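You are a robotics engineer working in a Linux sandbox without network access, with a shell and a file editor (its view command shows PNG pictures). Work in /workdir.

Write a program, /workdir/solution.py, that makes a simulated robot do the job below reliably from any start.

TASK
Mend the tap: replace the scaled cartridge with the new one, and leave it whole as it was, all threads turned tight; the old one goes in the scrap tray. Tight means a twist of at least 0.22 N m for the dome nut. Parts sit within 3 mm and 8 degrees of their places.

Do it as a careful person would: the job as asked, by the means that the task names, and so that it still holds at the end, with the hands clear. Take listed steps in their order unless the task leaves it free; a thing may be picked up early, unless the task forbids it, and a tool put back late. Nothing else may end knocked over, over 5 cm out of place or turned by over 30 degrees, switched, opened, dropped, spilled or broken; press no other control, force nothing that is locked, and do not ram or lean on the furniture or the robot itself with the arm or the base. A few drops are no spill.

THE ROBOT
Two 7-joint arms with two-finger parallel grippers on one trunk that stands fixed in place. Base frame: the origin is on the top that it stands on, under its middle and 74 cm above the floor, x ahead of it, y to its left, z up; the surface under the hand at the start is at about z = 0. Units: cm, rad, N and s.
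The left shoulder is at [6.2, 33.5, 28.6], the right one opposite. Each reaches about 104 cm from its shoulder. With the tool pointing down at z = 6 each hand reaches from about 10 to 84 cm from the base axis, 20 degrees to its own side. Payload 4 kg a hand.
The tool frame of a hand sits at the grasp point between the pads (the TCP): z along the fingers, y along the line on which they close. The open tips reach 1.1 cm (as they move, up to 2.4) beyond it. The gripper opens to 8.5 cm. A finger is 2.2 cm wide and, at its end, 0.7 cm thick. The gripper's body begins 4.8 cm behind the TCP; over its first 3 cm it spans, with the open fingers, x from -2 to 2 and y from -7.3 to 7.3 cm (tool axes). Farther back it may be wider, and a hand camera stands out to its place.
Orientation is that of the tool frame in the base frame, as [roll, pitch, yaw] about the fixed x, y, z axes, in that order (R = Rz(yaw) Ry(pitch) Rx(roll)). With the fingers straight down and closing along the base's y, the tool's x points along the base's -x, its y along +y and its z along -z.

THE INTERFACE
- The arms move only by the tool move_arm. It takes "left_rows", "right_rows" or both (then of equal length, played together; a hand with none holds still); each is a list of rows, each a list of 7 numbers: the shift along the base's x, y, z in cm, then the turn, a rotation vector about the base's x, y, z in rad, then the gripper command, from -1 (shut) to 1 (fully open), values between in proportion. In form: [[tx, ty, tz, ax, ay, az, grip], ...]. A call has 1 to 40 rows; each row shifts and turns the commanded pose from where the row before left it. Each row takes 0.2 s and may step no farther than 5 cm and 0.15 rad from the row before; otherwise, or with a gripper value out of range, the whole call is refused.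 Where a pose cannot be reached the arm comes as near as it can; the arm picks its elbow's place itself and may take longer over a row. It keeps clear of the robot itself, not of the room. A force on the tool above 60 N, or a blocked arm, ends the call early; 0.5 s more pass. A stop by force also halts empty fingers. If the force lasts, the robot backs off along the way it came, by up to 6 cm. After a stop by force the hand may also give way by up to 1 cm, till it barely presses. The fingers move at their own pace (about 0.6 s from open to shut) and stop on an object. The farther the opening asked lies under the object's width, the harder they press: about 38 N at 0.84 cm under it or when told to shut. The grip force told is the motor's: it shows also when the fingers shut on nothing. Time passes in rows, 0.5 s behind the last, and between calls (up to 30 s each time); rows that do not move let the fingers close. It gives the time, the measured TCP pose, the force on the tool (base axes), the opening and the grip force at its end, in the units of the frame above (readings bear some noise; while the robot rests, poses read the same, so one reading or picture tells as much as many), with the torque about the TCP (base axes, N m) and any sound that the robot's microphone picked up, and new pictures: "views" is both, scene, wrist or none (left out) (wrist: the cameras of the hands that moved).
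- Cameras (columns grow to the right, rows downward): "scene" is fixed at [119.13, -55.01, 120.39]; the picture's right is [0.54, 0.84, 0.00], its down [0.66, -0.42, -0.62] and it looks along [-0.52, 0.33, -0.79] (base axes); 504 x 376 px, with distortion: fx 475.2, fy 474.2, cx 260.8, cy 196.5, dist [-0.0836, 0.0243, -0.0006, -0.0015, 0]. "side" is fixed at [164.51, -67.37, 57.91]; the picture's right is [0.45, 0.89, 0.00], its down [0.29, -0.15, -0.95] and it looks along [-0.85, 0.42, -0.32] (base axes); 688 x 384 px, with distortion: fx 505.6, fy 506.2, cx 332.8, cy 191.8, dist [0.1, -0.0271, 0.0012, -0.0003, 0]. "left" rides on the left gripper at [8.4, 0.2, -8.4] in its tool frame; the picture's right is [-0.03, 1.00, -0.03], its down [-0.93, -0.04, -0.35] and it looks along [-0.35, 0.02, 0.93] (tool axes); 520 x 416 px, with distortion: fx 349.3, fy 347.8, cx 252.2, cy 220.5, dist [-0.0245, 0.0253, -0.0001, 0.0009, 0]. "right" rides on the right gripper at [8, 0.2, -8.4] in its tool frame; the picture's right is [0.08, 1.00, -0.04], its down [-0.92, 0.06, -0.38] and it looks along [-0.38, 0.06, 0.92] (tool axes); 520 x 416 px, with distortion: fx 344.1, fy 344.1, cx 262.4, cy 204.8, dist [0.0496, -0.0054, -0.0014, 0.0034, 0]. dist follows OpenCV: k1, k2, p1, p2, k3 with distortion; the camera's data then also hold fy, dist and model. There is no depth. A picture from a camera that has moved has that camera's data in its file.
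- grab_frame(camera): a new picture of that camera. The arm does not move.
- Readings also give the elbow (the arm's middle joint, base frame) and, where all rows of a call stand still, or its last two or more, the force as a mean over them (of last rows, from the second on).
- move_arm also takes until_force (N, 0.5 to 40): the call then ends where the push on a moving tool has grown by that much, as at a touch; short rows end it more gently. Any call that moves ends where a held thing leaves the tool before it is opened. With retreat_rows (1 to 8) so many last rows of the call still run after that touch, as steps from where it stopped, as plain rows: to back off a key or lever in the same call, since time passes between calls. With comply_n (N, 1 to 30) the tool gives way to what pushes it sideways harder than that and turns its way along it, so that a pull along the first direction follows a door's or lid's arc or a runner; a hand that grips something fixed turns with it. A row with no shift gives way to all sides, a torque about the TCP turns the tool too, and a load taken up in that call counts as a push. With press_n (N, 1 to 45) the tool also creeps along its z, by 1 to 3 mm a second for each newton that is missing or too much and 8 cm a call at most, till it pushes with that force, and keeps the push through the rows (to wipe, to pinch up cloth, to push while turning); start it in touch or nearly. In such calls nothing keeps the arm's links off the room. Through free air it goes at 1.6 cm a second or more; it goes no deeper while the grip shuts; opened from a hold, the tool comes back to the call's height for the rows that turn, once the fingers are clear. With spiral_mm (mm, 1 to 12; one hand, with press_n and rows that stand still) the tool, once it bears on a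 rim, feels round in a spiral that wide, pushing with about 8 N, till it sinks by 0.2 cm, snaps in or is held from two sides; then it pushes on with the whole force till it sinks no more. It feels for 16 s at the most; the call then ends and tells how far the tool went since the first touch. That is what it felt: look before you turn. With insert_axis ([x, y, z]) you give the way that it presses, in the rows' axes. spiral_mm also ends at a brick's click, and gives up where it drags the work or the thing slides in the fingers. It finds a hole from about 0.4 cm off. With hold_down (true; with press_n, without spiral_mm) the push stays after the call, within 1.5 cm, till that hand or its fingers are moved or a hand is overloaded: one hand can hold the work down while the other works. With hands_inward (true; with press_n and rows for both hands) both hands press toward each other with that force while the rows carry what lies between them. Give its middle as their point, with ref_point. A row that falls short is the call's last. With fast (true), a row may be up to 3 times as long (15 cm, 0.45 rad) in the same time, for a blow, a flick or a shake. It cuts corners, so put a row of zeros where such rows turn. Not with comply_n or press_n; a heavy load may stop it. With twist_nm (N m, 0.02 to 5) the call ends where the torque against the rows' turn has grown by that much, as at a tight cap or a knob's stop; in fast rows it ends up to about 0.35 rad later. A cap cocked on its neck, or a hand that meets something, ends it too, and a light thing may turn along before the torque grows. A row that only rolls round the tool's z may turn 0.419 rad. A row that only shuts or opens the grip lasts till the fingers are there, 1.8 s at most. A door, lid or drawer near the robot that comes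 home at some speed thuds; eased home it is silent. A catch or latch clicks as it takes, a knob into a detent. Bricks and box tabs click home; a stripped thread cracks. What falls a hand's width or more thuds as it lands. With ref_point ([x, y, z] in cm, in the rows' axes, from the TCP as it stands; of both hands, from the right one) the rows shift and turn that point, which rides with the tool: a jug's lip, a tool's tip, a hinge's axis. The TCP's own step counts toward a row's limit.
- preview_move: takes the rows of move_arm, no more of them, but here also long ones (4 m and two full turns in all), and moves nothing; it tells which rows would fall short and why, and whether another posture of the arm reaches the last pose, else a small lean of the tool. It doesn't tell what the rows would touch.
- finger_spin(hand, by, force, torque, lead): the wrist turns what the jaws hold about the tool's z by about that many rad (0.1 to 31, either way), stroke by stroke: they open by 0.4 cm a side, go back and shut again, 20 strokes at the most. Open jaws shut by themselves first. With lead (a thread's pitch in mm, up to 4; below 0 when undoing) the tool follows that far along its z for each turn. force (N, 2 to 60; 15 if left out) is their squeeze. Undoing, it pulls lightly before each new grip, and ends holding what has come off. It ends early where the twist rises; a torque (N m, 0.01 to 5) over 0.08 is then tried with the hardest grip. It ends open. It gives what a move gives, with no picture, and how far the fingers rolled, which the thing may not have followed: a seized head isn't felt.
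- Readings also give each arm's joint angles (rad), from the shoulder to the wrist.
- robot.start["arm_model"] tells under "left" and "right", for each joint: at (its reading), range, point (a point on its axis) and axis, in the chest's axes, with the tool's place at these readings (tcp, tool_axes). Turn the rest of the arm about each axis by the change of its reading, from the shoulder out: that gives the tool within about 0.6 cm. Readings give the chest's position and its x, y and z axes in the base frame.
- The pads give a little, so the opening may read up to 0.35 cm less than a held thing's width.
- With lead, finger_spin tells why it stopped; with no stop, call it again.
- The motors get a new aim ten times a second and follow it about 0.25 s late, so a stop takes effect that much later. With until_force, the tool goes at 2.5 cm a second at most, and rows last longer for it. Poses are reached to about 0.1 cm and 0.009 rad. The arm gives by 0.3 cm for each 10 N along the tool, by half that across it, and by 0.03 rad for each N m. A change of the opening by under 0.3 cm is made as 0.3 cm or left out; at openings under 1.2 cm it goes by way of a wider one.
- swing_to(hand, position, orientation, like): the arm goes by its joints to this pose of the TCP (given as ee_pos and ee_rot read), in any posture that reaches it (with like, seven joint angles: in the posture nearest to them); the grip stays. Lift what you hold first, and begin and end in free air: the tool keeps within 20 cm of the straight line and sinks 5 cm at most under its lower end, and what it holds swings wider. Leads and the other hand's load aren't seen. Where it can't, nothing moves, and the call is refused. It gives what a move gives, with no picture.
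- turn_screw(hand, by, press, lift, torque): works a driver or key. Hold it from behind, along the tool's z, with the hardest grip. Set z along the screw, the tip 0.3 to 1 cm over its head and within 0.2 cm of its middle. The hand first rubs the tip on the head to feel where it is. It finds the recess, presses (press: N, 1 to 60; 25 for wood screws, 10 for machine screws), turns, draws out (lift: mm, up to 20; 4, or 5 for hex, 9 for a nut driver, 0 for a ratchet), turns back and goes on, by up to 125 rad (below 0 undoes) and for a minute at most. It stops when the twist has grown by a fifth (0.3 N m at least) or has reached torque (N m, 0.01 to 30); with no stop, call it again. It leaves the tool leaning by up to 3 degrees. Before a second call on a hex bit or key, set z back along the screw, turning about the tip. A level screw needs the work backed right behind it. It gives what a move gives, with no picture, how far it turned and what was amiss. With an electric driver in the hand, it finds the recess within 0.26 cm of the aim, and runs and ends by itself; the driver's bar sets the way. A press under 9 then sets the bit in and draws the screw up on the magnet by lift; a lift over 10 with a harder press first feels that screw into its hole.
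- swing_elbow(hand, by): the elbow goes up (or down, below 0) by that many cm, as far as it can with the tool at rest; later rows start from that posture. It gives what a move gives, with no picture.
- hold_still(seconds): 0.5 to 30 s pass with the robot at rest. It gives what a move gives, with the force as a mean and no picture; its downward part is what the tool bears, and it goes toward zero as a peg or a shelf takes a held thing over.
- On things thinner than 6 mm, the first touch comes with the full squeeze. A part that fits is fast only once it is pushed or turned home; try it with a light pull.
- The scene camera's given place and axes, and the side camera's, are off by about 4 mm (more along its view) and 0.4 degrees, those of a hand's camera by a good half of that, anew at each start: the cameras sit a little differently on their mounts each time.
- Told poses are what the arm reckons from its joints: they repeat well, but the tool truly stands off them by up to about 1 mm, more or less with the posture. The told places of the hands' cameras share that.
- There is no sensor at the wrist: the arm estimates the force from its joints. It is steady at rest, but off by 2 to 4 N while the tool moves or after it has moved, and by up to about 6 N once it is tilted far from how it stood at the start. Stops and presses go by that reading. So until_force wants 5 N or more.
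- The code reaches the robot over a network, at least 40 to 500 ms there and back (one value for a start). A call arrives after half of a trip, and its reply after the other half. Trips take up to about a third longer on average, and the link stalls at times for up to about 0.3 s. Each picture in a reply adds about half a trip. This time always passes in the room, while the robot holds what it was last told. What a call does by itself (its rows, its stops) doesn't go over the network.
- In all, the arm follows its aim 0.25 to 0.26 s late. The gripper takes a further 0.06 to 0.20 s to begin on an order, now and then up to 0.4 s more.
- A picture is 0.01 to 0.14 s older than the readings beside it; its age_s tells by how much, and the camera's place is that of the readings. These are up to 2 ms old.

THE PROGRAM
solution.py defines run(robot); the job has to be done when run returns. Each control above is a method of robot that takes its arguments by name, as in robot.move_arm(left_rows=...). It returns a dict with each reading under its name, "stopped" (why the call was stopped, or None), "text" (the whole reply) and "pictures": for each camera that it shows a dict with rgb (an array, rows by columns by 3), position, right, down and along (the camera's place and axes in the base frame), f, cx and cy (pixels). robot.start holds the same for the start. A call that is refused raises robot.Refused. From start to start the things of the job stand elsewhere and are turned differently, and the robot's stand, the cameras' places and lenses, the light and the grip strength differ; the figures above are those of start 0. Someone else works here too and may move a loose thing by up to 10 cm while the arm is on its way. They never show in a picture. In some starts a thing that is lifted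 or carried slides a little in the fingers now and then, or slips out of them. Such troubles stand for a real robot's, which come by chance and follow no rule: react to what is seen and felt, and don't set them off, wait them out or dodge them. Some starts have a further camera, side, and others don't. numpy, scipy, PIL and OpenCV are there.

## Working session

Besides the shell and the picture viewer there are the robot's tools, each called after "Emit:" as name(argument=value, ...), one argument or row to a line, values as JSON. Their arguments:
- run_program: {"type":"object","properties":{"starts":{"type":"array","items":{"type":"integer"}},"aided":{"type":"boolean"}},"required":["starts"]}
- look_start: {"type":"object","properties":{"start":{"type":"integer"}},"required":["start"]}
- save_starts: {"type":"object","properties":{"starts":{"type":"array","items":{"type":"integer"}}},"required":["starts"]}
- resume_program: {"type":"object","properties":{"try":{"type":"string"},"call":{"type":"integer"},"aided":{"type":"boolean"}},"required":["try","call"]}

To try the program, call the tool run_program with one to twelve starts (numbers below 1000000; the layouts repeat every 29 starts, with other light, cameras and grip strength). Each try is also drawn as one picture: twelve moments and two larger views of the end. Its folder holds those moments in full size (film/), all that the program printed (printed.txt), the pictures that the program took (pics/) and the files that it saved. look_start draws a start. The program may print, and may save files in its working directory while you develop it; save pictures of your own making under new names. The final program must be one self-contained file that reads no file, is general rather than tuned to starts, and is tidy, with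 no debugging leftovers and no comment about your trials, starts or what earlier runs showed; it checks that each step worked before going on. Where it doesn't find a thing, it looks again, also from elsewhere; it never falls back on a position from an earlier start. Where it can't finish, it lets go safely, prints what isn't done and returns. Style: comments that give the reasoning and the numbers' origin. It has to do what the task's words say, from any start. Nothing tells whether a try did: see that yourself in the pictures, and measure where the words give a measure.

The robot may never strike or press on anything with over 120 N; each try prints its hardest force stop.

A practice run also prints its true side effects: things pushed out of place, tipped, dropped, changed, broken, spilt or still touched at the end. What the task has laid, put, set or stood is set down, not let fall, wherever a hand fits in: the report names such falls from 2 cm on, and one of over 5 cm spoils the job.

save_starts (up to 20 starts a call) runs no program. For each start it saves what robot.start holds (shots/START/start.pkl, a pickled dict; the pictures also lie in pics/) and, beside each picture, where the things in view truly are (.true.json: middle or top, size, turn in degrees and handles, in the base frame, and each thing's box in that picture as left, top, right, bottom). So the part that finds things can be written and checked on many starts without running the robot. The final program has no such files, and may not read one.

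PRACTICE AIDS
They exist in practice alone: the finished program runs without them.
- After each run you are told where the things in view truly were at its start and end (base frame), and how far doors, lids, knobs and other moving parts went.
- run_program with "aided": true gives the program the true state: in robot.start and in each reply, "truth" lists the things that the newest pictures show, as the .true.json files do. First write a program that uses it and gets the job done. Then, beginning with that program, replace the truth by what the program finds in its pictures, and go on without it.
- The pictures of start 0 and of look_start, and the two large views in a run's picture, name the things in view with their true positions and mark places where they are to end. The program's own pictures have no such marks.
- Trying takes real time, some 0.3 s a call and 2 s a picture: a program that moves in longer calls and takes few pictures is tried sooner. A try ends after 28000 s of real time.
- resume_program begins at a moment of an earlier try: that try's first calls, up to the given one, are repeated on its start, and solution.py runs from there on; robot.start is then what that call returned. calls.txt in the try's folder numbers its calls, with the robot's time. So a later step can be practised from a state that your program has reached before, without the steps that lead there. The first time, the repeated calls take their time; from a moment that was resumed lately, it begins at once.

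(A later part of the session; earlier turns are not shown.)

```bash
cd /workdir && cat src/d_find.py src/e_fit.py
```

```text
# ---------------------------------------------------------------- finding things roughly

CELL = 0.5


def table_grid(z):
    """Points over all that the arms reach."""
    x, y = np.meshgrid(np.arange(-10, 105, CELL), np.arange(-75, 75, CELL))
    return np.dstack([x, y, np.full_like(x, z)])


def blobs(view, mask, z):
    """For each patch of a mask, as if it lay at the level z: middle, sides, and if it is cut off."""
    mask = (mask & (view.clear > 0)).astype(np.uint8)
    rim = cv2.erode(view.clear, np.ones((5, 5)), borderValue=0) == 0
    for contour in cv2.findContours(mask, cv2.RETR_EXTERNAL, cv2.CHAIN_APPROX_NONE)[0]:
        if len(contour) >= 12:
            outline = view.unproject(contour, z)[:, :2].astype(np.float32)
            middle, sides, _ = cv2.minAreaRect(outline)
            yield at_height(middle, z), sorted(sides), rim[contour[:, 0, 1], contour[:, 0, 0]].any()


def see_cartridge(view, table, limits=(0.45, 0.3)):
    """Blue patches of the cartridge's size: its body is 3.3 wide and looks up to 9 long."""
    for limit in limits:
        found = [middle for middle, (narrow, wide), _ in blobs(view, view.blueness > limit, table + 2.3)
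                 if 1.8 < narrow < 5.5 and 2.8 < wide < 11]
        if found:
            return found
    return []


def key_direction(view, foot, scale):
    """The key is the one patch on the cartridge's shoulder that is not blue. Where the collar
    hides it, the collar is that patch, which is right within 30 degrees."""
    angles = np.arange(0, 360, 2) * DEG
    rings = np.multiply.outer([1.3, 1.4, 1.5], heading(angles)) + 3.2 * UP
    blue = sample(view.blueness, view.project(foot + scale * rings)).mean(axis=0)
    return angles[sum(np.roll(blue, step) for step in range(-5, 6)).argmin()]


def see_tray(view, table, whole=True):
    """Whole red squares of the tray's size. The wood is reddish too, so several limits are tried."""
    for limit in (0.85, 0.7, 0.55, 0.4):
        found = [middle for middle, (narrow, wide), cut in blobs(view, view.redness > limit, table + 1.8)
                 if wide < 18 and (narrow > 5 and not whole if cut else narrow > 10)]
        if found:
            return found
    return []


def agreed(sightings):
    """Places in reach, those first that most views agree on. What is not on the table scatters."""
    left = np.array([point for point in sightings if np.linalg.norm(point) < 105]).reshape(-1, 3)
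    places = []
    while len(left):
        near = cdist(left, left) < 2.5
        best = near[near.sum(axis=1).argmax()]
        places.append((left[best].mean(axis=0), best.sum()))
        left = left[~best]
    return places


def speckle(view):
    """1 where the picture is grey and grainy in every direction, as granite is and wood is not."""
    light = np.log(view.rgb.mean(axis=2) + 25)
    grain = np.sqrt(np.maximum(cv2.cornerMinEigenVal(light, 5), 0))
    return np.clip(cv2.medianBlur(grain, 5) / 0.02 - 0.6, 0, 1)


def find_slab(views):
    """The middle and the long direction of the granite slab, and how well it stands out."""
    grid = table_grid(3.0)
    total = count = 0
    for view in views:
        pixels = view.project(grid)
        # Glare says nothing either way.
        seen = view.clear * (cv2.blur(view.rgb.min(axis=2), (5, 5)) < 235)
        total, count = total + sample(speckle(view) * seen, pixels), count + sample(seen, pixels)
    grainy = total / (count + 0.7)
    offsets = np.dstack(np.meshgrid(*[np.arange(-28, 29) * CELL] * 2))
    best = (-1.0, None, None)
    for yaw in np.arange(0, 180, 3) * DEG:
        beyond = (np.abs(offsets @ turn_z(yaw)[:2, :2]) - [9.4, 6.0]).max(axis=2)
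        inside, border = (beyond < 0) & (beyond > -3), (beyond > 0) & (beyond < 2.5)
        match = cv2.filter2D(grainy, -1, inside / inside.sum() - border / border.sum())
        if match.max() > best[0]:
            best = (match.max(), grid.reshape(-1, 3)[match.argmax()], yaw)
    return best


def bare_wood(view, probes):
    """Where a view shows bare table. Its colour is learnt at probes, most of which lie on it."""
    tint = cv2.blur(np.dstack([view.redness, view.blueness]), (5, 5))
    pixels = view.project(probes)[None]
    tints = sample(tint, pixels)[sample(view.clear, pixels) > 0.99]
    # Wood is the warmer half of what is there, and clearly warmer than granite, paper or tiles.
    tints = tints[tints[:, 1] < min(-0.25, np.median(tints[:, 1]) + 0.05)] if len(tints) else tints
    if len(tints) < 0.1 * len(probes):
        return np.zeros_like(view.clear)
    wood = np.median(tints, axis=0)
    return view.clear * (np.linalg.norm(tint - wood, axis=2) < 0.3 * np.linalg.norm(wood))


def depth(mask):
    """How far (cm) each cell of a map lies inside a mask."""
    return np.minimum(cv2.distanceTransform(mask, cv2.DIST_L2, 5), 1000) * CELL


class Table:
    """A map of the bare table, and of what else stands on it besides the job's own things."""

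    def __init__(self, views, things):
        grid = table_grid(0.0)
        self.corner = grid[0, 0, :2]
        ring = heading(np.arange(0, 360, 10) * DEG)
        probes = np.vstack([middle + radius * ring for middle, _ in things for radius in (11, 14)])
        votes = sum(sample(bare_wood(view, probes), view.project(grid)) for view in views)
        bare = cv2.medianBlur((votes > 2.5).astype(np.uint8), 5)
        self.bare = depth(bare)
        # Holes in the table's outline may be tall, as the leaflet is; outside it is free air.
        holes = np.zeros_like(bare)
        contours = cv2.findContours(bare, cv2.RETR_EXTERNAL, cv2.CHAIN_APPROX_SIMPLE)[0]
        if contours:
            cv2.fillConvexPoly(holes, cv2.convexHull(max(contours, key=cv2.contourArea)), 1)
        holes[votes > 1.5] = 0
        for middle, radius in things:
            holes[flat_distance(grid, middle) < radius] = 0
        holes = cv2.morphologyEx(holes, cv2.MORPH_OPEN, np.ones((9, 9)))
        self.open = depth(1 - holes) - depth(holes)

    def at(self, image, points):
        return sample(image, (np.reshape(points, (1, -1, 3))[..., :2] - self.corner) / CELL)[0]

    def bare_radius(self, points):
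        return self.at(self.bare, points)

    def gap(self, body, slope=0.0):
        """How far the balls that hang under the leaflet's height (27 cm) are from tall things,
        whose faces are taken to lean away by `slope`."""
        gaps = self.at(self.open, body[:, :3]) + slope * body[:, 2] - body[:, 3]
        return gaps[body[:, 2] - body[:, 3] < 28].min(initial=np.inf)

# ---------------------------------------------------------------- fitting outlines

def outline(view, shape, pose, scale, masked=True):
    """Points on the visible edges of a shape, 2 px apart, with their normals in the picture."""
    points, normals = [np.zeros((0, 3))], [np.zeros((0, 2))]
    clear = cv2.erode(np.maximum(view.clear, not masked), np.ones((7, 7)), borderValue=0)
    for piece, crisp in reversed(shape):
        pixels = view.project(pose(piece * scale))
        ring = cv2.convexHull(pixels.astype(np.float32), returnPoints=False).ravel()
        ring = np.r_[ring, ring[0]]
        sides = np.diff(pixels[ring], axis=0)
        lengths = np.linalg.norm(sides, axis=1) + 1e-9
        run = np.r_[0, np.cumsum(lengths)]
        marks = np.arange(1, min(run[-1], 4000), 2)
        if crisp and len(marks):
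            side = np.searchsorted(run, marks) - 1
            edge = np.stack([np.interp(marks, run, column) for column in piece[ring].T], axis=1)
            seen = sample(clear, view.project(pose(edge * scale))[None])[0] > 0.99
            points.append(edge[seen])
            normals.append((sides / lengths[:, None])[side[seen], ::-1] * [1, -1])
        # A piece hides those before it in the list, but not an edge that it shares with them.
        cover = np.zeros_like(clear)
        cv2.fillConvexPoly(cover, np.clip(pixels[ring], -5000, 5000).round().astype(np.int32), 1)
        clear *= 1 - cv2.erode(cover, np.ones((3, 3)))
    return np.vstack(points), np.vstack(normals)


def edges_across(view, pixels, normals, span):
    """Offsets (px) and strengths (0 to 1) of the edges that lie along each normal."""
    steps = np.arange(-span - 2, span + 3)
    colours = sample(view.tones, pixels[:, None] + steps[:, None] * normals[:, None])
    # Averaging along the outline keeps a true edge and evens out the granite's grain.
    colours = cv2.blur(colours, (1, 7))
    slope = np.linalg.norm(colours[:, 2:] - colours[:, :-2], axis=2)
    before, here, after = slope[:, :-2], slope[:, 1:-1], slope[:, 2:]
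    peak = (here > before) & (here >= after)
    offsets = steps[2:-2] + peak * (after - before) / np.maximum(4 * here - 2 * (before + after), 1e-6)
    return offsets, peak * here ** 2 / (here ** 2 + 30.0 ** 2)


class Fit:
    """Lays a shape's outline on the edges in some views.

    `slack` tells how far each unknown may be off: shift (3, cm), turn (3, rad), scale, and the
    camera's shift and turn on its bracket (6). `search` is how far off (cm) an edge may lie.
    The score is the share of the outline that found an edge.
    """

    def __init__(self, views, shape, pose, scale, slack, search, frame=np.eye(3)):
        self.views, self.shape, self.first, self.first_scale = views, shape, pose, scale
        self.slack, self.frame = np.r_[slack, np.zeros(13 - len(slack))], frame
        self.unknowns, self.score = np.zeros(13), 0.0
        for distance in (search, search / 2, 0.1):
            self.refine(distance)
        self.pose, self.scale, self.mount = self.state(self.unknowns)

    def state(self, unknowns):
        change = unknowns * self.slack
        pose = self.first.moved(self.frame @ change[:3], self.frame @ change[3:6])
        return pose, self.first_scale + change[6], change[7:]

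    def pixels(self, view, points, unknowns):
        pose, scale, mount = self.state(unknowns)
        return view.project(pose(points * scale), mount)

    def refine(self, distance):
        pose, scale, _ = self.state(self.unknowns)
        per_cm = np.mean([view.focal[0] / np.linalg.norm(pose.origin - view.position)
                          for view in self.views])
        span, rows = int(distance * per_cm) + 3, []
        for view in self.views:
            points, normals = outline(view, self.shape, pose, scale)
            if len(points) < 20:
                continue
            pixels = self.pixels(view, points, self.unknowns)
            slopes = [((self.pixels(view, points, self.unknowns + nudge) - pixels) * normals).sum(1) / 1e-3
                      for nudge in 1e-3 * np.eye(13)]
            rows.append((np.transpose(slopes), *edges_across(view, pixels, normals, span)))
        if not rows:
            self.score = 0.0
            return
        slopes, offsets, strengths = (np.vstack(part) for part in zip(*rows))
        step = np.zeros(13)
        # Each point is drawn to the edges near it; the nearness shrinks till the true one is left.
        for blur in np.geomspace(span / 2, 0.7, 20):
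            pulls = strengths * np.exp(-0.5 * ((offsets - (slopes @ step)[:, None]) / blur) ** 2)
            pull = pulls.sum(axis=1) + 1e-9
            # Neighbouring points share their errors, hence the small weight against the slack.
            weighted = slopes.T * (0.1 * pull / (pull + 0.3) / blur ** 2)
            step = np.linalg.solve(weighted @ slopes + np.eye(13),
                                   weighted @ ((pulls * offsets).sum(axis=1) / pull) - self.unknowns)
        self.unknowns, self.score = self.unknowns + step, pull.sum() / (len(pull) + 15)


def scan(view, shape, poses, scale, shifts):
    """Tries a shape at each pose and shift; gives the poses, those on the clearest edges first."""
    found = []
    for pose in poses:
        points, normals = (part[::2] for part in outline(view, shape, pose, scale, masked=False))
        if len(points) < 10:
            continue
        pixels = view.project(pose(points * scale) + shifts[:, None])
        across = sum(sample(slope, pixels) * part[:, None] for slope, part in zip(view.slopes, normals.T))
        strength = (cv2.blur(across, (4, 1)) ** 2).sum(axis=2)
        seen = sample(view.clear, pixels)
        # A shape that is mostly hidden must not win on the little that shows.
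        scores = (seen * strength / (strength + 20.0 ** 2)).sum(axis=1) / (seen.sum(axis=1) + 25)
        found.append((scores.max(), pose.moved(shifts[scores.argmax()])))
    return [pose for _, pose in sorted(found, key=lambda item: -item[0])]


def square(radius, pitch):
    """Level shifts on a grid."""
    ticks = np.arange(-radius, radius + pitch / 2, pitch)
    return np.array(list(itertools.product(ticks, ticks, [0.0])))
```

```bash
cd /workdir && cat src/c_arm.py && cat dev.py
```

```text
# ---------------------------------------------------------------- the arms

OPEN = 8.5
TRUNK = balls([0, 0, 0], [-12, 0, 90], 5.0)


class Arm:
    """One arm. Rows go on from the commanded pose, not the measured one, so both are kept."""

    def __init__(self, robot, side):
        self.robot, self.side = robot, side
        model = robot.start["arm_model"][side]
        joints = np.array(model["point"]) + robot.start["chest position"]
        tcp = np.array(model["tcp"]) + robot.start["chest position"]
        self.shoulder = at_height(joints[0], joints[1][2])
        self.upper, self.fore, self.hand = np.linalg.norm(
            np.diff([joints[1], joints[3], joints[5], tcp], axis=0), axis=1)
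        mirror = np.sign(model["axis"][0][2])
        self.signs = np.array([mirror, 1, -mirror, 1, -mirror, 1, -mirror])
        self.limits = np.array(model["range"]).T
        self.mount = np.zeros(6)
        self.read(robot.start)
        self.aim, self.tare = self.pose, self.force
        self.opening = min(self.width, OPEN)

    def read(self, reply):
        self.reply = reply
        self.pose = Pose(reply[self.side + "_ee_pos"],
                         Rotation.from_euler("xyz", reply[self.side + "_ee_rot"]).as_matrix())
        self.force = np.array(reply[self.side + "_force"], float)
        self.twist = reply[self.side + "_wrist_torque"][2]
        self.width = reply[self.side + "_grip_width"]
        self.joints = np.array(reply[self.side + "_joint angles"], float)

    def picture(self):
        view = View(self.robot.grab_frame(camera=self.side)["pictures"][self.side])
        view.remount(self.mount)
        for piece in fingers(self.width):
            view.hide(self.pose(piece))
        return view

    # What the arm can reach

    def outward(self, point):
        return bearing(point - self.shoulder)

    def posture(self, pose):
        """Joint angles for a pose, with the elbow straight above the line from shoulder to wrist."""
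        span = pose([0, 0, -self.hand]) - self.shoulder
        length, azimuth = np.linalg.norm(span), bearing(span)
        cosine = (length ** 2 - self.upper ** 2 - self.fore ** 2) / (2 * self.upper * self.fore)
        bend = np.arccos(np.clip(cosine, -1, 1))
        pitch = np.arccos(span[2] / length) - np.arctan2(
            self.fore * np.sin(bend), self.upper + self.fore * np.cos(bend))
        wrist = (turn_z(azimuth) @ turn([0, pitch + bend, 0])).T @ pose.axes @ turn_z(np.pi)
        hand = np.array([bearing(wrist[:, 2]), np.arccos(np.clip(wrist[2, 2], -1, 1)),
                         bearing(wrist[2] * [-1, 1, 1])])
        if abs(hand[0]) > 2.0:  # the flipped wrist gives the same pose with less twist
            hand = hand * [1, -1, 1] + [np.pi, 0, np.pi]
        return self.signs * wrap(np.array([azimuth, pitch, 0, bend, *hand]))

    def forward(self, angles):
        """The elbow, the wrist and the tool's pose at some joint angles."""
        angles = self.signs * angles
        upper = Rotation.from_euler("ZYZ", angles[:3]).as_matrix()
        fore = upper @ turn([0, angles[3], 0])
        tool = fore @ Rotation.from_euler("ZYZ", angles[4:] + [0, 0, np.pi]).as_matrix()
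        elbow = self.shoulder + self.upper * upper[:, 2]
        wrist = elbow + self.fore * fore[:, 2]
        return elbow, wrist, Pose(wrist + self.hand * tool[:, 2], tool)

    def room(self, *poses):
        """The least room (rad) that the joints have in these poses; below 0 is out of reach.
        The wrist must not come near straight or flip from one pose to the next either."""
        angles = np.array([self.posture(pose) for pose in poses])
        return min((angles - self.limits[0] - JOINT_RESERVE[0]).min(),
                   (self.limits[1] - angles - JOINT_RESERVE[1]).min(),
                   np.abs(angles[:, 5]).min() - 0.3, 1.5 - np.ptp(angles[:, 4]))

    def pointing(self, point, back, top, roll=None, least_lean=0):
        """The most upright pose that points at `point` from `back` away and can withdraw to the
        height `top`. Leaning reaches what is too near or too far. None if nothing does."""
        out = self.outward(point)
        for lean in sorted(range(-45, 46, 3), key=abs):
            axes = tool_axes(out if roll is None else roll, lean * DEG, out)
            pose = Pose(point - back * axes[:, 2], axes)
            if abs(lean) >= least_lean and self.room(pose, withdrawn(pose, top)) > 0:
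                return pose
        return None

    def strength(self, pose):
        """The upward pull (N) that is left once the shoulder (36 N m) and the wrist (8.3 N m)
        bear the arm's own weight, taken as 20, 21 and 9 N at the elbow, the wrist and the tool."""
        elbow, wrist, _ = self.forward(self.posture(pose))
        reaches = flat_distance([elbow, wrist, pose.origin], self.shoulder)
        return min((3600 - reaches @ [20, 21, 9]) / reaches[2],
                   830 / max(flat_distance(wrist, pose.origin), 1) - 9)

    def links(self, pose):
        """The arm down to the middle of the hand, as balls; its tubes are about 10 cm thick."""
        elbow, wrist, _ = self.forward(self.posture(pose))
        corners = [at_height(self.shoulder, 0), self.shoulder, elbow, wrist, pose([0, 0, -20])]
        return np.vstack([balls(a, b, 5.0) for a, b in zip(corners, corners[1:])])

    def body(self, pose):
        return np.vstack([self.links(pose), hand_balls(pose)])

    # Moves

    def step(self, shift=(0, 0, 0), spin=(0, 0, 0), stride=2.0, turn_stride=0.14, **options):
        """Shift and turn the tool evenly, by so much in a row at most; gives the reply."""
        count = max(np.linalg.norm(shift) / stride, np.linalg.norm(spin) / turn_stride)
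        count = int(np.clip(np.ceil(count), 1, 40))
        # The robot drops steps under 0.1 mm, so the running sum is what gets rounded.
        parts = np.diff(np.round(np.linspace(0, shift, count + 1), 2), axis=0)
        grip = 2 * self.opening / OPEN - 1
        rows = [[float(value) for value in (*part, *np.divide(spin, count), grip)] for part in parts]
        reply = self.robot.move_arm(**{self.side + "_rows": rows}, **options)
        self.read(reply)
        short = reply["stopped"] or ("out of reach" in reply["text"] and "out of reach")
        self.aim = self.pose if short else self.aim.moved(parts.sum(0), spin)
        if short and (not options or "left the tool" in short):
            raise Failed(f"the {self.side} arm fell short: {short}")
        return reply

    def move(self, pose, **options):
        spin = Rotation.from_matrix(pose.axes @ self.aim.axes.T).as_rotvec()
        return self.step(pose.origin - self.aim.origin, spin, **options)

    def feel(self, pose, force=7, stride=0.25):
        """Creep to a pose; True if something was touched first. The force is off by up to 4 N."""
        self.tare = self.force
        return bool(self.move(pose, stride=stride, until_force=force)["stopped"])

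    def bear(self, force):
        """Press straight down on what has just been felt; True if it snapped in.
        The arm springs sideways as it is loaded, which would slide the tap. Moving along the
        unwanted force, by a little less than the arm gives (20 N a cm), takes that out."""
        snapped = False
        for _ in range(14):
            excess = self.force - self.tare - force * UP
            if np.abs(excess).max() < 3:
                break
            snapped |= "snap" in self.step(np.clip(excess / 23, -0.6, 0.6), stride=0.3)["text"]
        if self.force[2] - self.tare[2] < force - 10:
            raise Failed(f"nothing bears the {self.side} hand's push")
        return snapped

    def draw(self, height):
        """Draw what is held straight up out of a bore. It would jam if the hand were let
        spring aside and tilt under the load, so each small step takes that back."""
        start, tare = self.pose, self.force
        for _ in range(24):
            if self.pose.origin[2] > start.origin[2] + height or tare[2] - self.force[2] > 45:
                return
            tilt = Rotation.from_matrix(start.axes @ self.pose.axes.T).as_rotvec()
            self.step(at_height((self.force - tare) / 30, 0.4), 0.7 * tilt, stride=0.2)
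            note('draw', self.pose.origin[2] - start.origin[2], (self.force - tare).round(), np.linalg.norm(tilt) / DEG)

    def jaws(self, opening):
        self.opening = float(np.clip(opening, 0, OPEN))
        self.step()

    def swing(self, pose):
        """Go by the joints into the posture that the planning assumes."""
        reply = self.robot.swing_to(
            hand=self.side, position=pose.origin.tolist(), like=self.posture(pose).tolist(),
            orientation=Rotation.from_matrix(pose.axes).as_euler("xyz").tolist())
        self.read(reply)
        self.aim = self.pose if reply["stopped"] else pose
        if reply["stopped"]:
            raise Failed(f"the {self.side} arm was stopped: {reply['stopped']}")

    def way(self, start, pose, hop):
        """Poses on the joints' way from some angles to a pose, at the height of its higher end."""
        goal, level = self.posture(pose), max(self.forward(start)[2].origin[2], pose.origin[2])
        hops = int(np.abs(goal - start)[:6].max() / hop) + 1
        poses = [self.forward(angles)[2] for angles in np.linspace(start, goal, hops + 1)[1:-1]]
        return [Pose(at_height(via.origin, level), via.axes) for via in poses]

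    def raise_elbow(self):
        """The elbow wanders sideways while the hand rolls, which uses up the joints' room."""
        if abs(self.joints[2]) > 0.4:
            self.read(self.robot.swing_elbow(hand=self.side, by=30))
            self.aim = self.pose

    def travel(self, pose):
        """Swing to a pose in free air, in hops that are too short to sag."""
        self.raise_elbow()
        roll = (self.posture(pose)[6] - self.joints[6]) * self.signs[6]
        if abs(roll) > 0.6 and self.aim.axes[2, 2] < -0.9:  # rows roll the hand sooner than a swing
            self.step(spin=roll * self.aim.axes[:, 2], turn_stride=0.25)
        for via in self.way(self.joints, pose, 0.5):
            if self.room(via) > -0.05:
                self.swing(via)
        self.swing(pose)

    @property
    def resting(self):
        """High over the table and folded to its own side, out of the other arm's way."""
        azimuth = np.copysign(60 * DEG, self.shoulder[1])
        return Pose(at_height(self.shoulder + 32 * heading(azimuth), 40), tool_axes(azimuth))


# Kept from the lower and upper joint limits (rad); the elbow stays bent enough to be steered.
JOINT_RESERVE = np.array([[0.2, 0.1, 0, 0.45, 0.2, 0.1, 0.15], [0.2, 0.1, 0, 0.08, 0.2, 0.1, 0.15]])


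def withdrawn(pose, z):
    """The pose moved back along the fingers to the height z."""
    return Pose(pose([0, 0, (z - pose.origin[2]) / pose.axes[2, 2]]), pose.axes)


def hand_balls(pose):
    """Fingers, knuckles, palm and camera, from the gripper's given sizes."""
    rods = [([0, -2.5, 0], [0, 2.5, 0], 2.0), ([0, -5, -6], [0, 5, -6], 2.3),
            ([-1, 0, -11], [0, 0, -20], 5.0), ([8, 0, -10], [6, 0, -14], 3.3)]
    return np.vstack([balls(pose(a), pose(b), radius) for a, b, radius in rods])
cat: dev.py: No such file or directory
```

```bash
cd /workdir && sed -n 1,420p src/f_job.py
```

```text
# ---------------------------------------------------------------- the job

MOUNT_SLACK = [0.2, 0.2, 0.25, 0.004, 0.004, 0.004]
STROKE, LEAD = 120 * DEG, 0.05
HOLD = 35


class Part:
    """A loose part. `width` is where the jaws take it, `grip` how high over its foot the tips
    end, `seat` how high its foot stands on the tap, and `entry` how far it slides on there.
    `plain` is the share of its outline that shows as edges even in a poor picture."""

    def __init__(self, name, shape, height, width, grip, seat, entry, plain):
        self.name, self.shape, self.height, self.width = name, shape, height, width
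        self.grip, self.seat, self.entry, self.plain = grip, seat, entry, plain
        self.pose = None  # on the table
        self.held = None  # in the tool's frame
        self.proud = 0.0  # over its seat, as last felt

    def balls(self, pose):
        end = [6, 0, 1] if self.shape is LEVER else [0, 0, self.height - 2]
        return balls(pose([0, 0, 0.5]), pose(end), 2.5)


class Job:
    def __init__(self, robot):
        self.robot = robot
        self.arms = [Arm(robot, "left"), Arm(robot, "right")]
        self.worker, self.helper = self.arms
        self.fitter = self.worker
        self.lever = Part("lever", LEVER, 2.3, 3.64, 0.3, LEVER_FOOT, 1.45, 0.38)
        self.nut = Part("dome nut", NUT, 2.76, 4.86, 0.35, NUT_FOOT, 4.75, 0.31)
        self.old, self.new = (Part(age + " cartridge", CARTRIDGE, 6.34, 2.22, 3.45, CARTRIDGE_FOOT, 2.85, 0.38)
                              for age in ("old", "new"))
        self.parts = [self.lever, self.nut, self.old, self.new]
        self.mounted = [self.old, self.nut, self.lever]
        self.tap = self.tray = self.table = self.hold = self.touch_error = self.fallen = None
        self.scale, self.tap_score, self.troubles = 1.04, 0.0, 0

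    @property
    def level(self):
        """The height of the table."""
        return self.tap.origin[2]

    @property
    def safe(self):
        """The TCP's height at which the fingers and their load pass over the tap."""
        return self.level + 20 * self.scale

    # Looking

    def look_round(self):
        """Look all round with both hands; yields the views so far from one place after another."""
        views = []
        for x, y in ((42, 22), (54, 34), (30, 18)):
            posts = {arm: np.array([x, y * np.sign(arm.shoulder[1]), 42.0]) for arm in self.arms}
            # The hand that is nearer the middle makes way first.
            for arm in sorted(self.arms, key=lambda arm: arm.aim.origin[1] * arm.shoulder[1]):
                out = arm.outward(posts[arm])
                third = np.copysign(120 * DEG, wrap(arm.aim.yaw - out))
                arm.swing(Pose(posts[arm], tool_axes(out + third)))
                views.append(arm.picture())
                for _ in range(2):
                    arm.step(spin=-third * UP, turn_stride=0.3)
                    views.append(arm.picture())
            views.append(View(self.robot.grab_frame(camera="scene")["pictures"]["scene"]))
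            yield views

    def survey(self):
        for arm in self.arms:
            with contextlib.suppress(Failed):  # as high as the first posture lets it go
                arm.step((42 - arm.aim.origin[2]) * UP)
        for views in self.look_round():
            views = views + [View(picture) for picture in self.robot.start["pictures"].values()]
            score, middle, yaw = find_slab(views)
            cartridges = agreed(point for view in views for point in see_cartridge(view, 0.0))
            trays = agreed(point for view in views for point in see_tray(view, 0.0))
            note('survey', score, middle, yaw / DEG, cartridges[:2], trays[:2])
            if score > 0.3 and all(places and places[0][1] >= 2 for places in (cartridges, trays)):
                self.tap = Pose(at_height(middle, 0), turn_z(yaw))
                self.new.pose, self.tray = Pose(at_height(cartridges[0][0], 0), np.eye(3)), trays[0][0]
                self.table = Table(views, [(middle, 13), (self.tray, 12), (self.new.pose.origin, 5)])
                self.share_out()
                self.measure_tap()
                return
        raise Failed("the tap, the new cartridge and the tray are not all to be seen")

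    def share_out(self):
        """The worker must stand upright over the tap, and had best reach the cartridge so too."""
        def merit(arm):
            def room(point, *heights):
                axes = tool_axes(arm.outward(point))
                return arm.room(*(Pose(at_height(point, z), axes) for z in heights))
            over_tap = room(self.tap.origin, 11, 21)
            return over_tap > 0.1, room(self.new.pose.origin, 6, 21) > 0, over_tap

        self.helper, self.worker = sorted(self.arms, key=merit)
        self.fitter = self.worker

    def measure_tap(self):
        """Six close views give the tap's place and size and the error of the camera's bracket:
        rolling the hand shows that error across the tool, and leaning it shows it along the tool."""
        arm, views = self.worker, []
        arm.mount = np.zeros(6)
        self.helper.travel(self.helper.resting)
        middle = at_height(self.tap.origin, 4)
        out = arm.outward(middle)
        for roll, aside, lean in ((-110, 0, 0), (-110, 0, 21), (0, -5, 0), (0, 5, 0),
                                  (110, 0, 21), (110, 0, 0)):
            point = middle + aside * heading(out + np.pi / 2)
            pose = arm.pointing(point, 21, 24, out + roll * DEG, lean)
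            if pose is not None:
                arm.travel(pose)
                views.append(arm.picture())
        # The column stands 1.85 behind the slab's middle; the lever shows which end is the front.
        fits, shape = [], WHOLE_TAP if self.lever in self.mounted else self.tap_shape()
        for axes in (self.tap.axes, turn_z(np.pi) @ self.tap.axes):
            pose = Pose(self.tap.origin - 1.85 * self.scale * axes[:, 0], axes)
            slack = [1, 1, 1, 0, 0, 0.1, 0.05]
            rough = Fit(views, SLAB, pose, self.scale, slack, 1.5)
            fits.append(Fit(views, shape, rough.pose, rough.scale, slack + MOUNT_SLACK, 0.6))
        best = max(fits, key=lambda fit: fit.score)
        note('measure', [round(f.score, 2) for f in fits], best.pose.origin, best.pose.yaw / DEG, best.scale * 100, best.mount[:3], best.mount[3:] / DEG)
        if best.score < 0.25:
            raise Failed("the tap's outline is not to be made out")
        self.tap, self.scale, self.tap_score, arm.mount = best.pose, best.scale, best.score, best.mount

    def seat(self, part):
        return Pose(self.tap([0, 0, part.seat * self.scale]), self.tap.axes)

    def tap_shape(self):
        """What shows of the tap as it now is."""
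        shape = SLAB + (NECK if len(self.mounted) < 2 else raised(NUT[:1], NUT_FOOT + self.nut.proud))
        for top in self.mounted[-1:]:
            shape = shape + raised(top.shape[1:], top.seat + top.proud)
        return shape

    def hide(self, view, shape, pose):
        for piece, _ in shape:
            view.hide(pose(piece * self.scale))

    def look(self):
        """A picture by the working hand, with its load checked and masked out."""
        view = self.worker.picture()
        for part in self.parts:
            if part.held is not None:
                self.check_load(view, part)
        return view

    def check_tap(self):
        """The tap stands loose and may creep, so it is found anew before each step on it."""
        fit = Fit([self.look()], self.tap_shape(), self.tap, self.scale, [0.5, 0.5, 0, 0, 0, 0.05], 0.7)
        note('tap', fit.score / self.tap_score, 'moved', fit.pose.origin - self.tap.origin, 'err', tap_error(fit.pose))
        if fit.score < 0.5 * self.tap_score:
            raise Failed("the tap is not where it was")
        moved, self.tap = flat_distance(fit.pose.origin, self.tap.origin), fit.pose
        return moved

    def check_load(self, view, part):
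        """A part turns a little as the jaws shut. Later it may slide down or swing between them."""
        tool = self.worker.pose
        was, pads = tool * part.held, tool([0, 0, finger_tips(self.worker.width) - 0.8])
        best = Fit([view], part.shape, was, self.scale, [0.15, 0.05, 0, 0, 0, 0.08], 0.3, tool.axes)
        pose, least = Pose(was.origin, best.pose.axes), best.score + 0.1
        swings = [Pose(pads, turn(angle * DEG * tool.axes[:, 1])) * was.moved(-pads)
                  for angle in range(-30, 31, 5)]
        for guess in scan(view, part.shape, swings, self.scale, np.outer(np.arange(0, -2, -0.1), UP))[:4]:
            fit = Fit([view], part.shape, guess, self.scale, [0.1, 0.05, 0.2, 0, 0.08, 0.08], 0.3, tool.axes)
            change = was.inverse() * fit.pose
            if fit.score > least and (change.origin[2] < -0.4 or change.tilt > 5 * DEG):
                pose, least = fit.pose, fit.score
        note('load', part.name, best.score, least - 0.1, 'seen', off(tool, was, pose), 'true', off(tool, was, true_pose(part, self.scale)))
        part.held = tool.inverse() * pose
        self.hide(view, part.shape, pose)

    def see_part(self, part, reach):
        """Look for a part within `reach` of where it was; gives the best fit, or None."""
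        view, was = self.look(), at_height(part.pose.origin, self.level)
        self.hide(view, self.tap_shape(), self.tap)
        view.hide(at_height(self.tray, self.level) + lathe((8.5, 1.0)))
        for other in self.parts:
            if other is not part and other.pose is not None:
                self.hide(view, other.shape, other.pose)
        if part is self.new:
            places = [place for place in see_cartridge(view, self.level, (0.3, 0.15))
                      if flat_distance(place, was) < reach + 3]
        else:
            places = was + square(reach, 4)
        # The round pieces look the same however the part is turned, so they give the place first.
        rounds = [(piece, crisp) for piece, crisp in part.shape if len(piece) > 8 and abs(piece[:, 1].mean()) < 0.1]
        poses = [Pose(at_height(place, self.level), np.eye(3)) for place in places]
        fits = []
        for place in scan(view, rounds, poses, self.scale, square(2, 0.16))[:3]:
            yaws = np.arange(0, 360, 6) * DEG if part is self.lever else [0]
            if part is self.new:
                place = Fit([view], rounds, place, self.scale, [0.3, 0.3], 0.3).pose
                yaws = [key_direction(view, place.origin, self.scale)]
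            poses = [place.moved(0, yaw * UP) for yaw in yaws]
            fits += [Fit([view], part.shape, pose, self.scale, [0.3, 0.3, 0, 0, 0, 0.1], 0.3)
                     for pose in scan(view, part.shape, poses, self.scale, square(0.6, 0.12))[:2]]
        fits = [fit for fit in fits if len(outline(view, part.shape, fit.pose, self.scale)[0])
                > 0.7 * len(outline(view, part.shape, fit.pose, self.scale, masked=False)[0])]
        best = max(fits, key=lambda fit: fit.score, default=None)
        note('see', part.name, reach, best and best.score, best and best.pose.origin, 'err', best and off(Pose([0, 0, 0], np.eye(3)), true_pose(part, self.scale), best.pose))
        return best if best and best.score > 0.75 * part.plain else None

    def find(self, part):
        """Look for a part from above, and from other sides till it is plain to see."""
        arm, was, fits = self.worker, part.pose.origin, []
        for aside, roll in ((0, 0), (0, 120), (0, -120), (10, -120), (10, 0), (10, 120)):
            roll = arm.outward(was) + roll * DEG
            post = arm.pointing(was + aside * heading(roll) + 3 * UP, 3, self.safe, roll)
            if post is None:
                continue
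            arm.travel(withdrawn(post, self.safe))
            fit = self.see_part(part, 12)
            if fit:
                fits.append(fit)
                if fit.score > part.plain + 0.05 or flat_distance(fit.pose.origin, was) < 1.5:
                    break
        if not fits:
            raise Failed(f"the {part.name} is not to be seen")
        part.pose = max(fits, key=lambda fit: fit.score).pose

    # Keeping clear

    def obstacles(self, but=None):
        """The job's own things, as balls."""
        scale, tap = self.scale, self.tap
        rods = [(tap([0, 0, 3]), tap([0, 0, 12.5 * scale]), 2.7),
                (tap([0, 0, 7 * scale]), tap([10 * scale, 0, 7 * scale]), 1.5)]
        rods += [(tap([-6 * scale, y, 1]), tap([9.5 * scale, y, 1]), 2.0) for y in (-4.2, 4.2)]
        rods += [(at_height(self.tray + 7 * side, self.level),) * 2 + (2.5,)
                 for side in heading(np.arange(0, 360, 30) * DEG)]
        parts = [part for part in self.parts if part.pose is not None and part is not but]
        return np.vstack([balls(*rod) for rod in rods] + [part.balls(part.pose) for part in parts])

    def clearance(self, pose, but=None):
        """How far the worker, in this pose, stays from everything."""
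        hand = hand_balls(pose)
        robot = np.vstack([TRUNK, self.helper.body(self.helper.aim)])
        return min(gap(hand, self.obstacles(but)), self.table.gap(hand), gap(self.worker.body(pose), robot) - 2)

    def placing(self, part, spot, roll, tilt=0.0):
        """The tool's pose that stands the held part on a spot, tilted outward on its foot's rim."""
        out, back = self.worker.outward(spot), part.held.inverse()
        axes = turn(tilt * heading(out + np.pi / 2)) @ turn_z(out + roll - back.yaw)
        return Pose(spot + 1.7 * abs(np.sin(tilt)) * UP, axes) * back

    def parking(self, part):
        """A spot and a roll to set the held part down: on bare table, clear of all, near the tap."""
        found = []
        lane = np.vstack([hand_balls(pose) for pose in self.way_to_hold(self.hold)[1:]])
        spots = at_height(self.tap.origin, self.level) + square(45, 2.5)
        for spot, bare in zip(spots, self.table.bare_radius(spots)):
            again = Pose(spot + 2 * UP, tool_axes(self.fitter.outward(spot)))
            if bare < 4 or self.fitter.room(again, withdrawn(again, self.safe)) < 0:
                continue
            # The upright tool reaches from 25 to 69 cm; the middle of that is best.
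            awkward = max(abs(flat_distance(spot, self.fitter.shoulder) - 47) - 12, 0)
            for roll in np.array([0, 70, -70, 140, -140]) * DEG:
                pose = self.placing(part, spot, roll)
                if self.worker.room(pose, withdrawn(pose, self.safe)) > 0.03:
                    clear = min(self.clearance(pose), gap(part.balls(pose * part.held), lane) - 1, 6)
                    found.append((4 * clear + 3 * min(bare, 10) - awkward - abs(roll)
                                  - 0.3 * flat_distance(spot, self.tap.origin), clear, spot, roll))
        _, clear, spot, roll = max(found, key=lambda item: item[0], default=(0, -1, None, None))
        if clear < 0.5:
            raise Failed(f"there is no free place for the {part.name}")
        note('parking', part.name, spot, roll, clear, self.table.bare_radius(spot))
        return spot, roll

    # The helper

    def holding_pose(self):
        """Shut fingers on the slab beside the column, lying low with the camera underneath, so
        that the worker's hand fits in over them. The spout takes up 55 degrees to either side."""
        worker, helper, found = self.worker, self.helper, []
        waiting = np.vstack([TRUNK, worker.body(worker.aim)])
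        working = np.vstack([TRUNK, worker.body(withdrawn(worker.aim, self.level + 13))])
        working = working[working[:, 2] > self.level + 20]
        things = self.obstacles()
        things = things[flat_distance(things[:, :3], self.tap.origin) > 4]
        for angle, twist in itertools.product(range(55, 306, 5), (0, -12, 12, -24, 24)):
            azimuth = self.tap.yaw + angle * DEG
            axes = tool_axes(azimuth + twist * DEG, 52 * DEG, azimuth)
            corners = box(-1.1, 1.1, 0.7, 2.4, 2.4) @ axes.T
            touch = 4.3 * self.scale * heading(angle * DEG) + 2.8 * self.scale * UP
            pose = Pose(self.tap(touch) - at_height(axes @ [1.1, 0, 2.4], corners[:, 2].min()), axes)
            way = self.way_to_hold(pose)
            room = helper.room(*way)
            if room < 0:
                continue
            way = helper.way(helper.posture(helper.resting), way[0], 0.2)[-6:] + way
            swept = np.vstack([helper.body(via) for via in way])
            clear = [gap(swept, waiting), gap(helper.body(pose), working) + 2,
                     min(gap(hand_balls(via)[-3:], things) for via in way[-2:]) + 2,
                     self.table.gap(swept[flat_distance(swept[:, :3], helper.shoulder) > 15], 0.45) + 3]
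            # The farther inside the slab's edge it presses, the less the tap tips under a pull.
            inside = min(5.6 - abs(touch[1]) / self.scale, 7.0 + touch[0] / self.scale)
            merit = 3 * min(*clear, 5) + np.minimum(clear, 10).mean() + 10 * min(room, 0.3)
            found.append((merit + 1.5 * inside - abs(twist) / 12, min(clear), pose, angle, twist, room, np.array(clear)))
        best = max(found, key=lambda item: item[0], default=(0, -1, None))
        note('hold', *best[3:])
        if best[1] < 0:
            raise Failed("the second hand finds no room to hold the tap down")
        return best[2]

    def way_to_hold(self, pose):
        beside = Pose(pose([0, 0, -10]) + 5 * UP, pose.axes)
        return [Pose(at_height(beside.origin, 33), pose.axes), beside, pose]

    def hold_tap(self):
        """The tap weighs about 18 N: it would lift with its push fits and spin with its nut."""
        arm = self.helper
        self.hold = self.holding_pose()
        above, beside, pose = self.way_to_hold(self.hold)
        arm.jaws(0)
        arm.travel(above)
        arm.move(beside)
        arm.swing(beside)
        if self.check_tap() > 0.7 or arm.feel(pose.moved(0.9 * UP), force=12, stride=1.0):
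            raise Failed("the way to the slab is not free")
        if not arm.feel(pose.moved(-1.2 * UP)):
            raise Failed("the second hand does not feel the slab")
        note('touch', arm.pose.origin - pose.origin)
        arm.bear(HOLD)
        # Without hold_down, each stop of the other hand would end the push.
        arm.step(press_n=HOLD, insert_axis=[0, 0, -1], hold_down=True)

    def let_tap_go(self):
        arm = self.helper
        arm.move(arm.pose.moved(0.8 * UP), stride=0.5)
        for pose in reversed(self.way_to_hold(self.hold)[:2]):
            if pose.origin[2] > arm.aim.origin[2]:
                arm.move(pose)
        arm.travel(arm.resting)

    def hand_over(self, arm):
        """Let this arm do the work from now on."""
        if arm is not self.worker:
            self.worker.travel(self.worker.resting)
            self.worker, self.helper = self.helper, self.worker

    # Handling parts

    def grip_pose(self, part, pose, axes):
        """Where the tool grips a part. A leaning one takes it with the pads' lower corners."""
        dip = axes[2, 0]
        corner = [-np.clip(3 * dip, -0.8, 0.8), 0, finger_tips(part.width * self.scale)]
        return Pose(pose([0, 0, part.grip * self.scale + 0.3 * abs(dip)]) - axes @ corner, axes)

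    def averted(self, arm):
        """The roll over the tap that turns an arm's camera away from the other shoulder."""
        out = arm.outward(self.tap.origin)
        away = bearing(self.tap.origin - arm.shoulder * [1, -1, 1])
        return out + np.clip(wrap(away - out), -100 * DEG, 100 * DEG)

    def pulling_grip(self, part):
        """The arm and the tool's axes for a pull of up to 36 N. A far-stretched arm has less;
        leaning the wrist toward the shoulder gains some, and the other arm may be the nearer one."""
        found, need = [], 36 if part is self.lever or self.troubles else 25
        for arm, lean in itertools.product(self.arms, range(-35, 36, 5)):
            roll = arm.outward(self.tap.origin)
            if part is self.lever:  # its arm has to pass between the fingers
                aside = wrap(2 * (roll - self.tap.yaw)) / 2
                roll += np.clip(aside, -12 * DEG, 12 * DEG) * (lean != 0) - aside
            elif lean == 0:
                roll = self.averted(arm)
            tool = self.grip_pose(part, self.seat(part), tool_axes(roll, lean * DEG, roll))
            free = tool.moved((part.entry + 2.5) * UP)
            if arm.room(tool, free, withdrawn(tool, self.safe), withdrawn(free, self.safe)) > 0:
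                merit = min(arm.strength(tool), need) - abs(lean) / 20 - 8 * (arm is not self.fitter)
                found.append((merit, arm, tool.axes, lean, arm.strength(tool)))
        if not found:
            raise Failed(f"no arm reaches the {part.name}")
        note('pull', part.name, max(found, key=lambda item: item[0])[1].side, *max(found, key=lambda item: item[0])[3:])
        return max(found, key=lambda item: item[0])[1:3]

    def over_tap(self, roll=None):
        roll = self.averted(self.worker) if roll is None else roll
        self.worker.travel(Pose(at_height(self.tap.origin, self.safe), tool_axes(roll)))
        self.check_tap()

    def poised(self, part, tool, clear):
        """A grip pose, withdrawn till the tips are `clear` over the part's top."""
        return withdrawn(tool, tool.origin[2] + (part.height - part.grip) * self.scale + clear)

    def open_for(self, part):
        self.worker.jaws(part.width * self.scale + 1.6)

    def take(self, part, pose, axes):
        """Go down round a part with the open jaws, and shut them."""
        arm, tool = self.worker, self.grip_pose(part, pose, axes)
        arm.move(self.poised(part, tool, 0.6), stride=1.0)
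        if arm.feel(tool) and arm.feel(tool) and arm.pose.origin[2] > tool.origin[2] + 0.4:
            raise Failed(f"the fingers meet something beside the {part.name}")
        arm.jaws(0)
        if abs(arm.width - part.width * self.scale) > 0.4:
            raise Failed(f"the jaws shut to {arm.width:.1f} cm, which is not the {part.name}")
        part.held = arm.pose.inverse() * pose
        part.held.origin[1] = 0  # the jaws centre it
        part.pose = None

    def gauge(self, part):
        """Feel for a part's top with the tips; False if it is not on the tap. The first touch,
        on the lever as it was, tells how far touch and pictures differ (up to 0.4 cm)."""
        arm = self.worker
        arm.jaws(2.7 * self.scale if part is self.nut else 0)  # astride the cartridge's collar
        top = self.seat(part)([0, 0, part.height * self.scale + finger_tips(arm.opening)])
        arm.move(Pose(at_height(top, arm.aim.origin[2]), arm.aim.axes))
        if not arm.feel(Pose(top - 0.9 * UP, arm.aim.axes)):
            return False
        if self.touch_error is None:
            self.touch_error = arm.pose.origin[2] - top[2]
        part.proud = arm.pose.origin[2] - top[2] - self.touch_error
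        note('gauge', part.name, part.proud)
        return True
```

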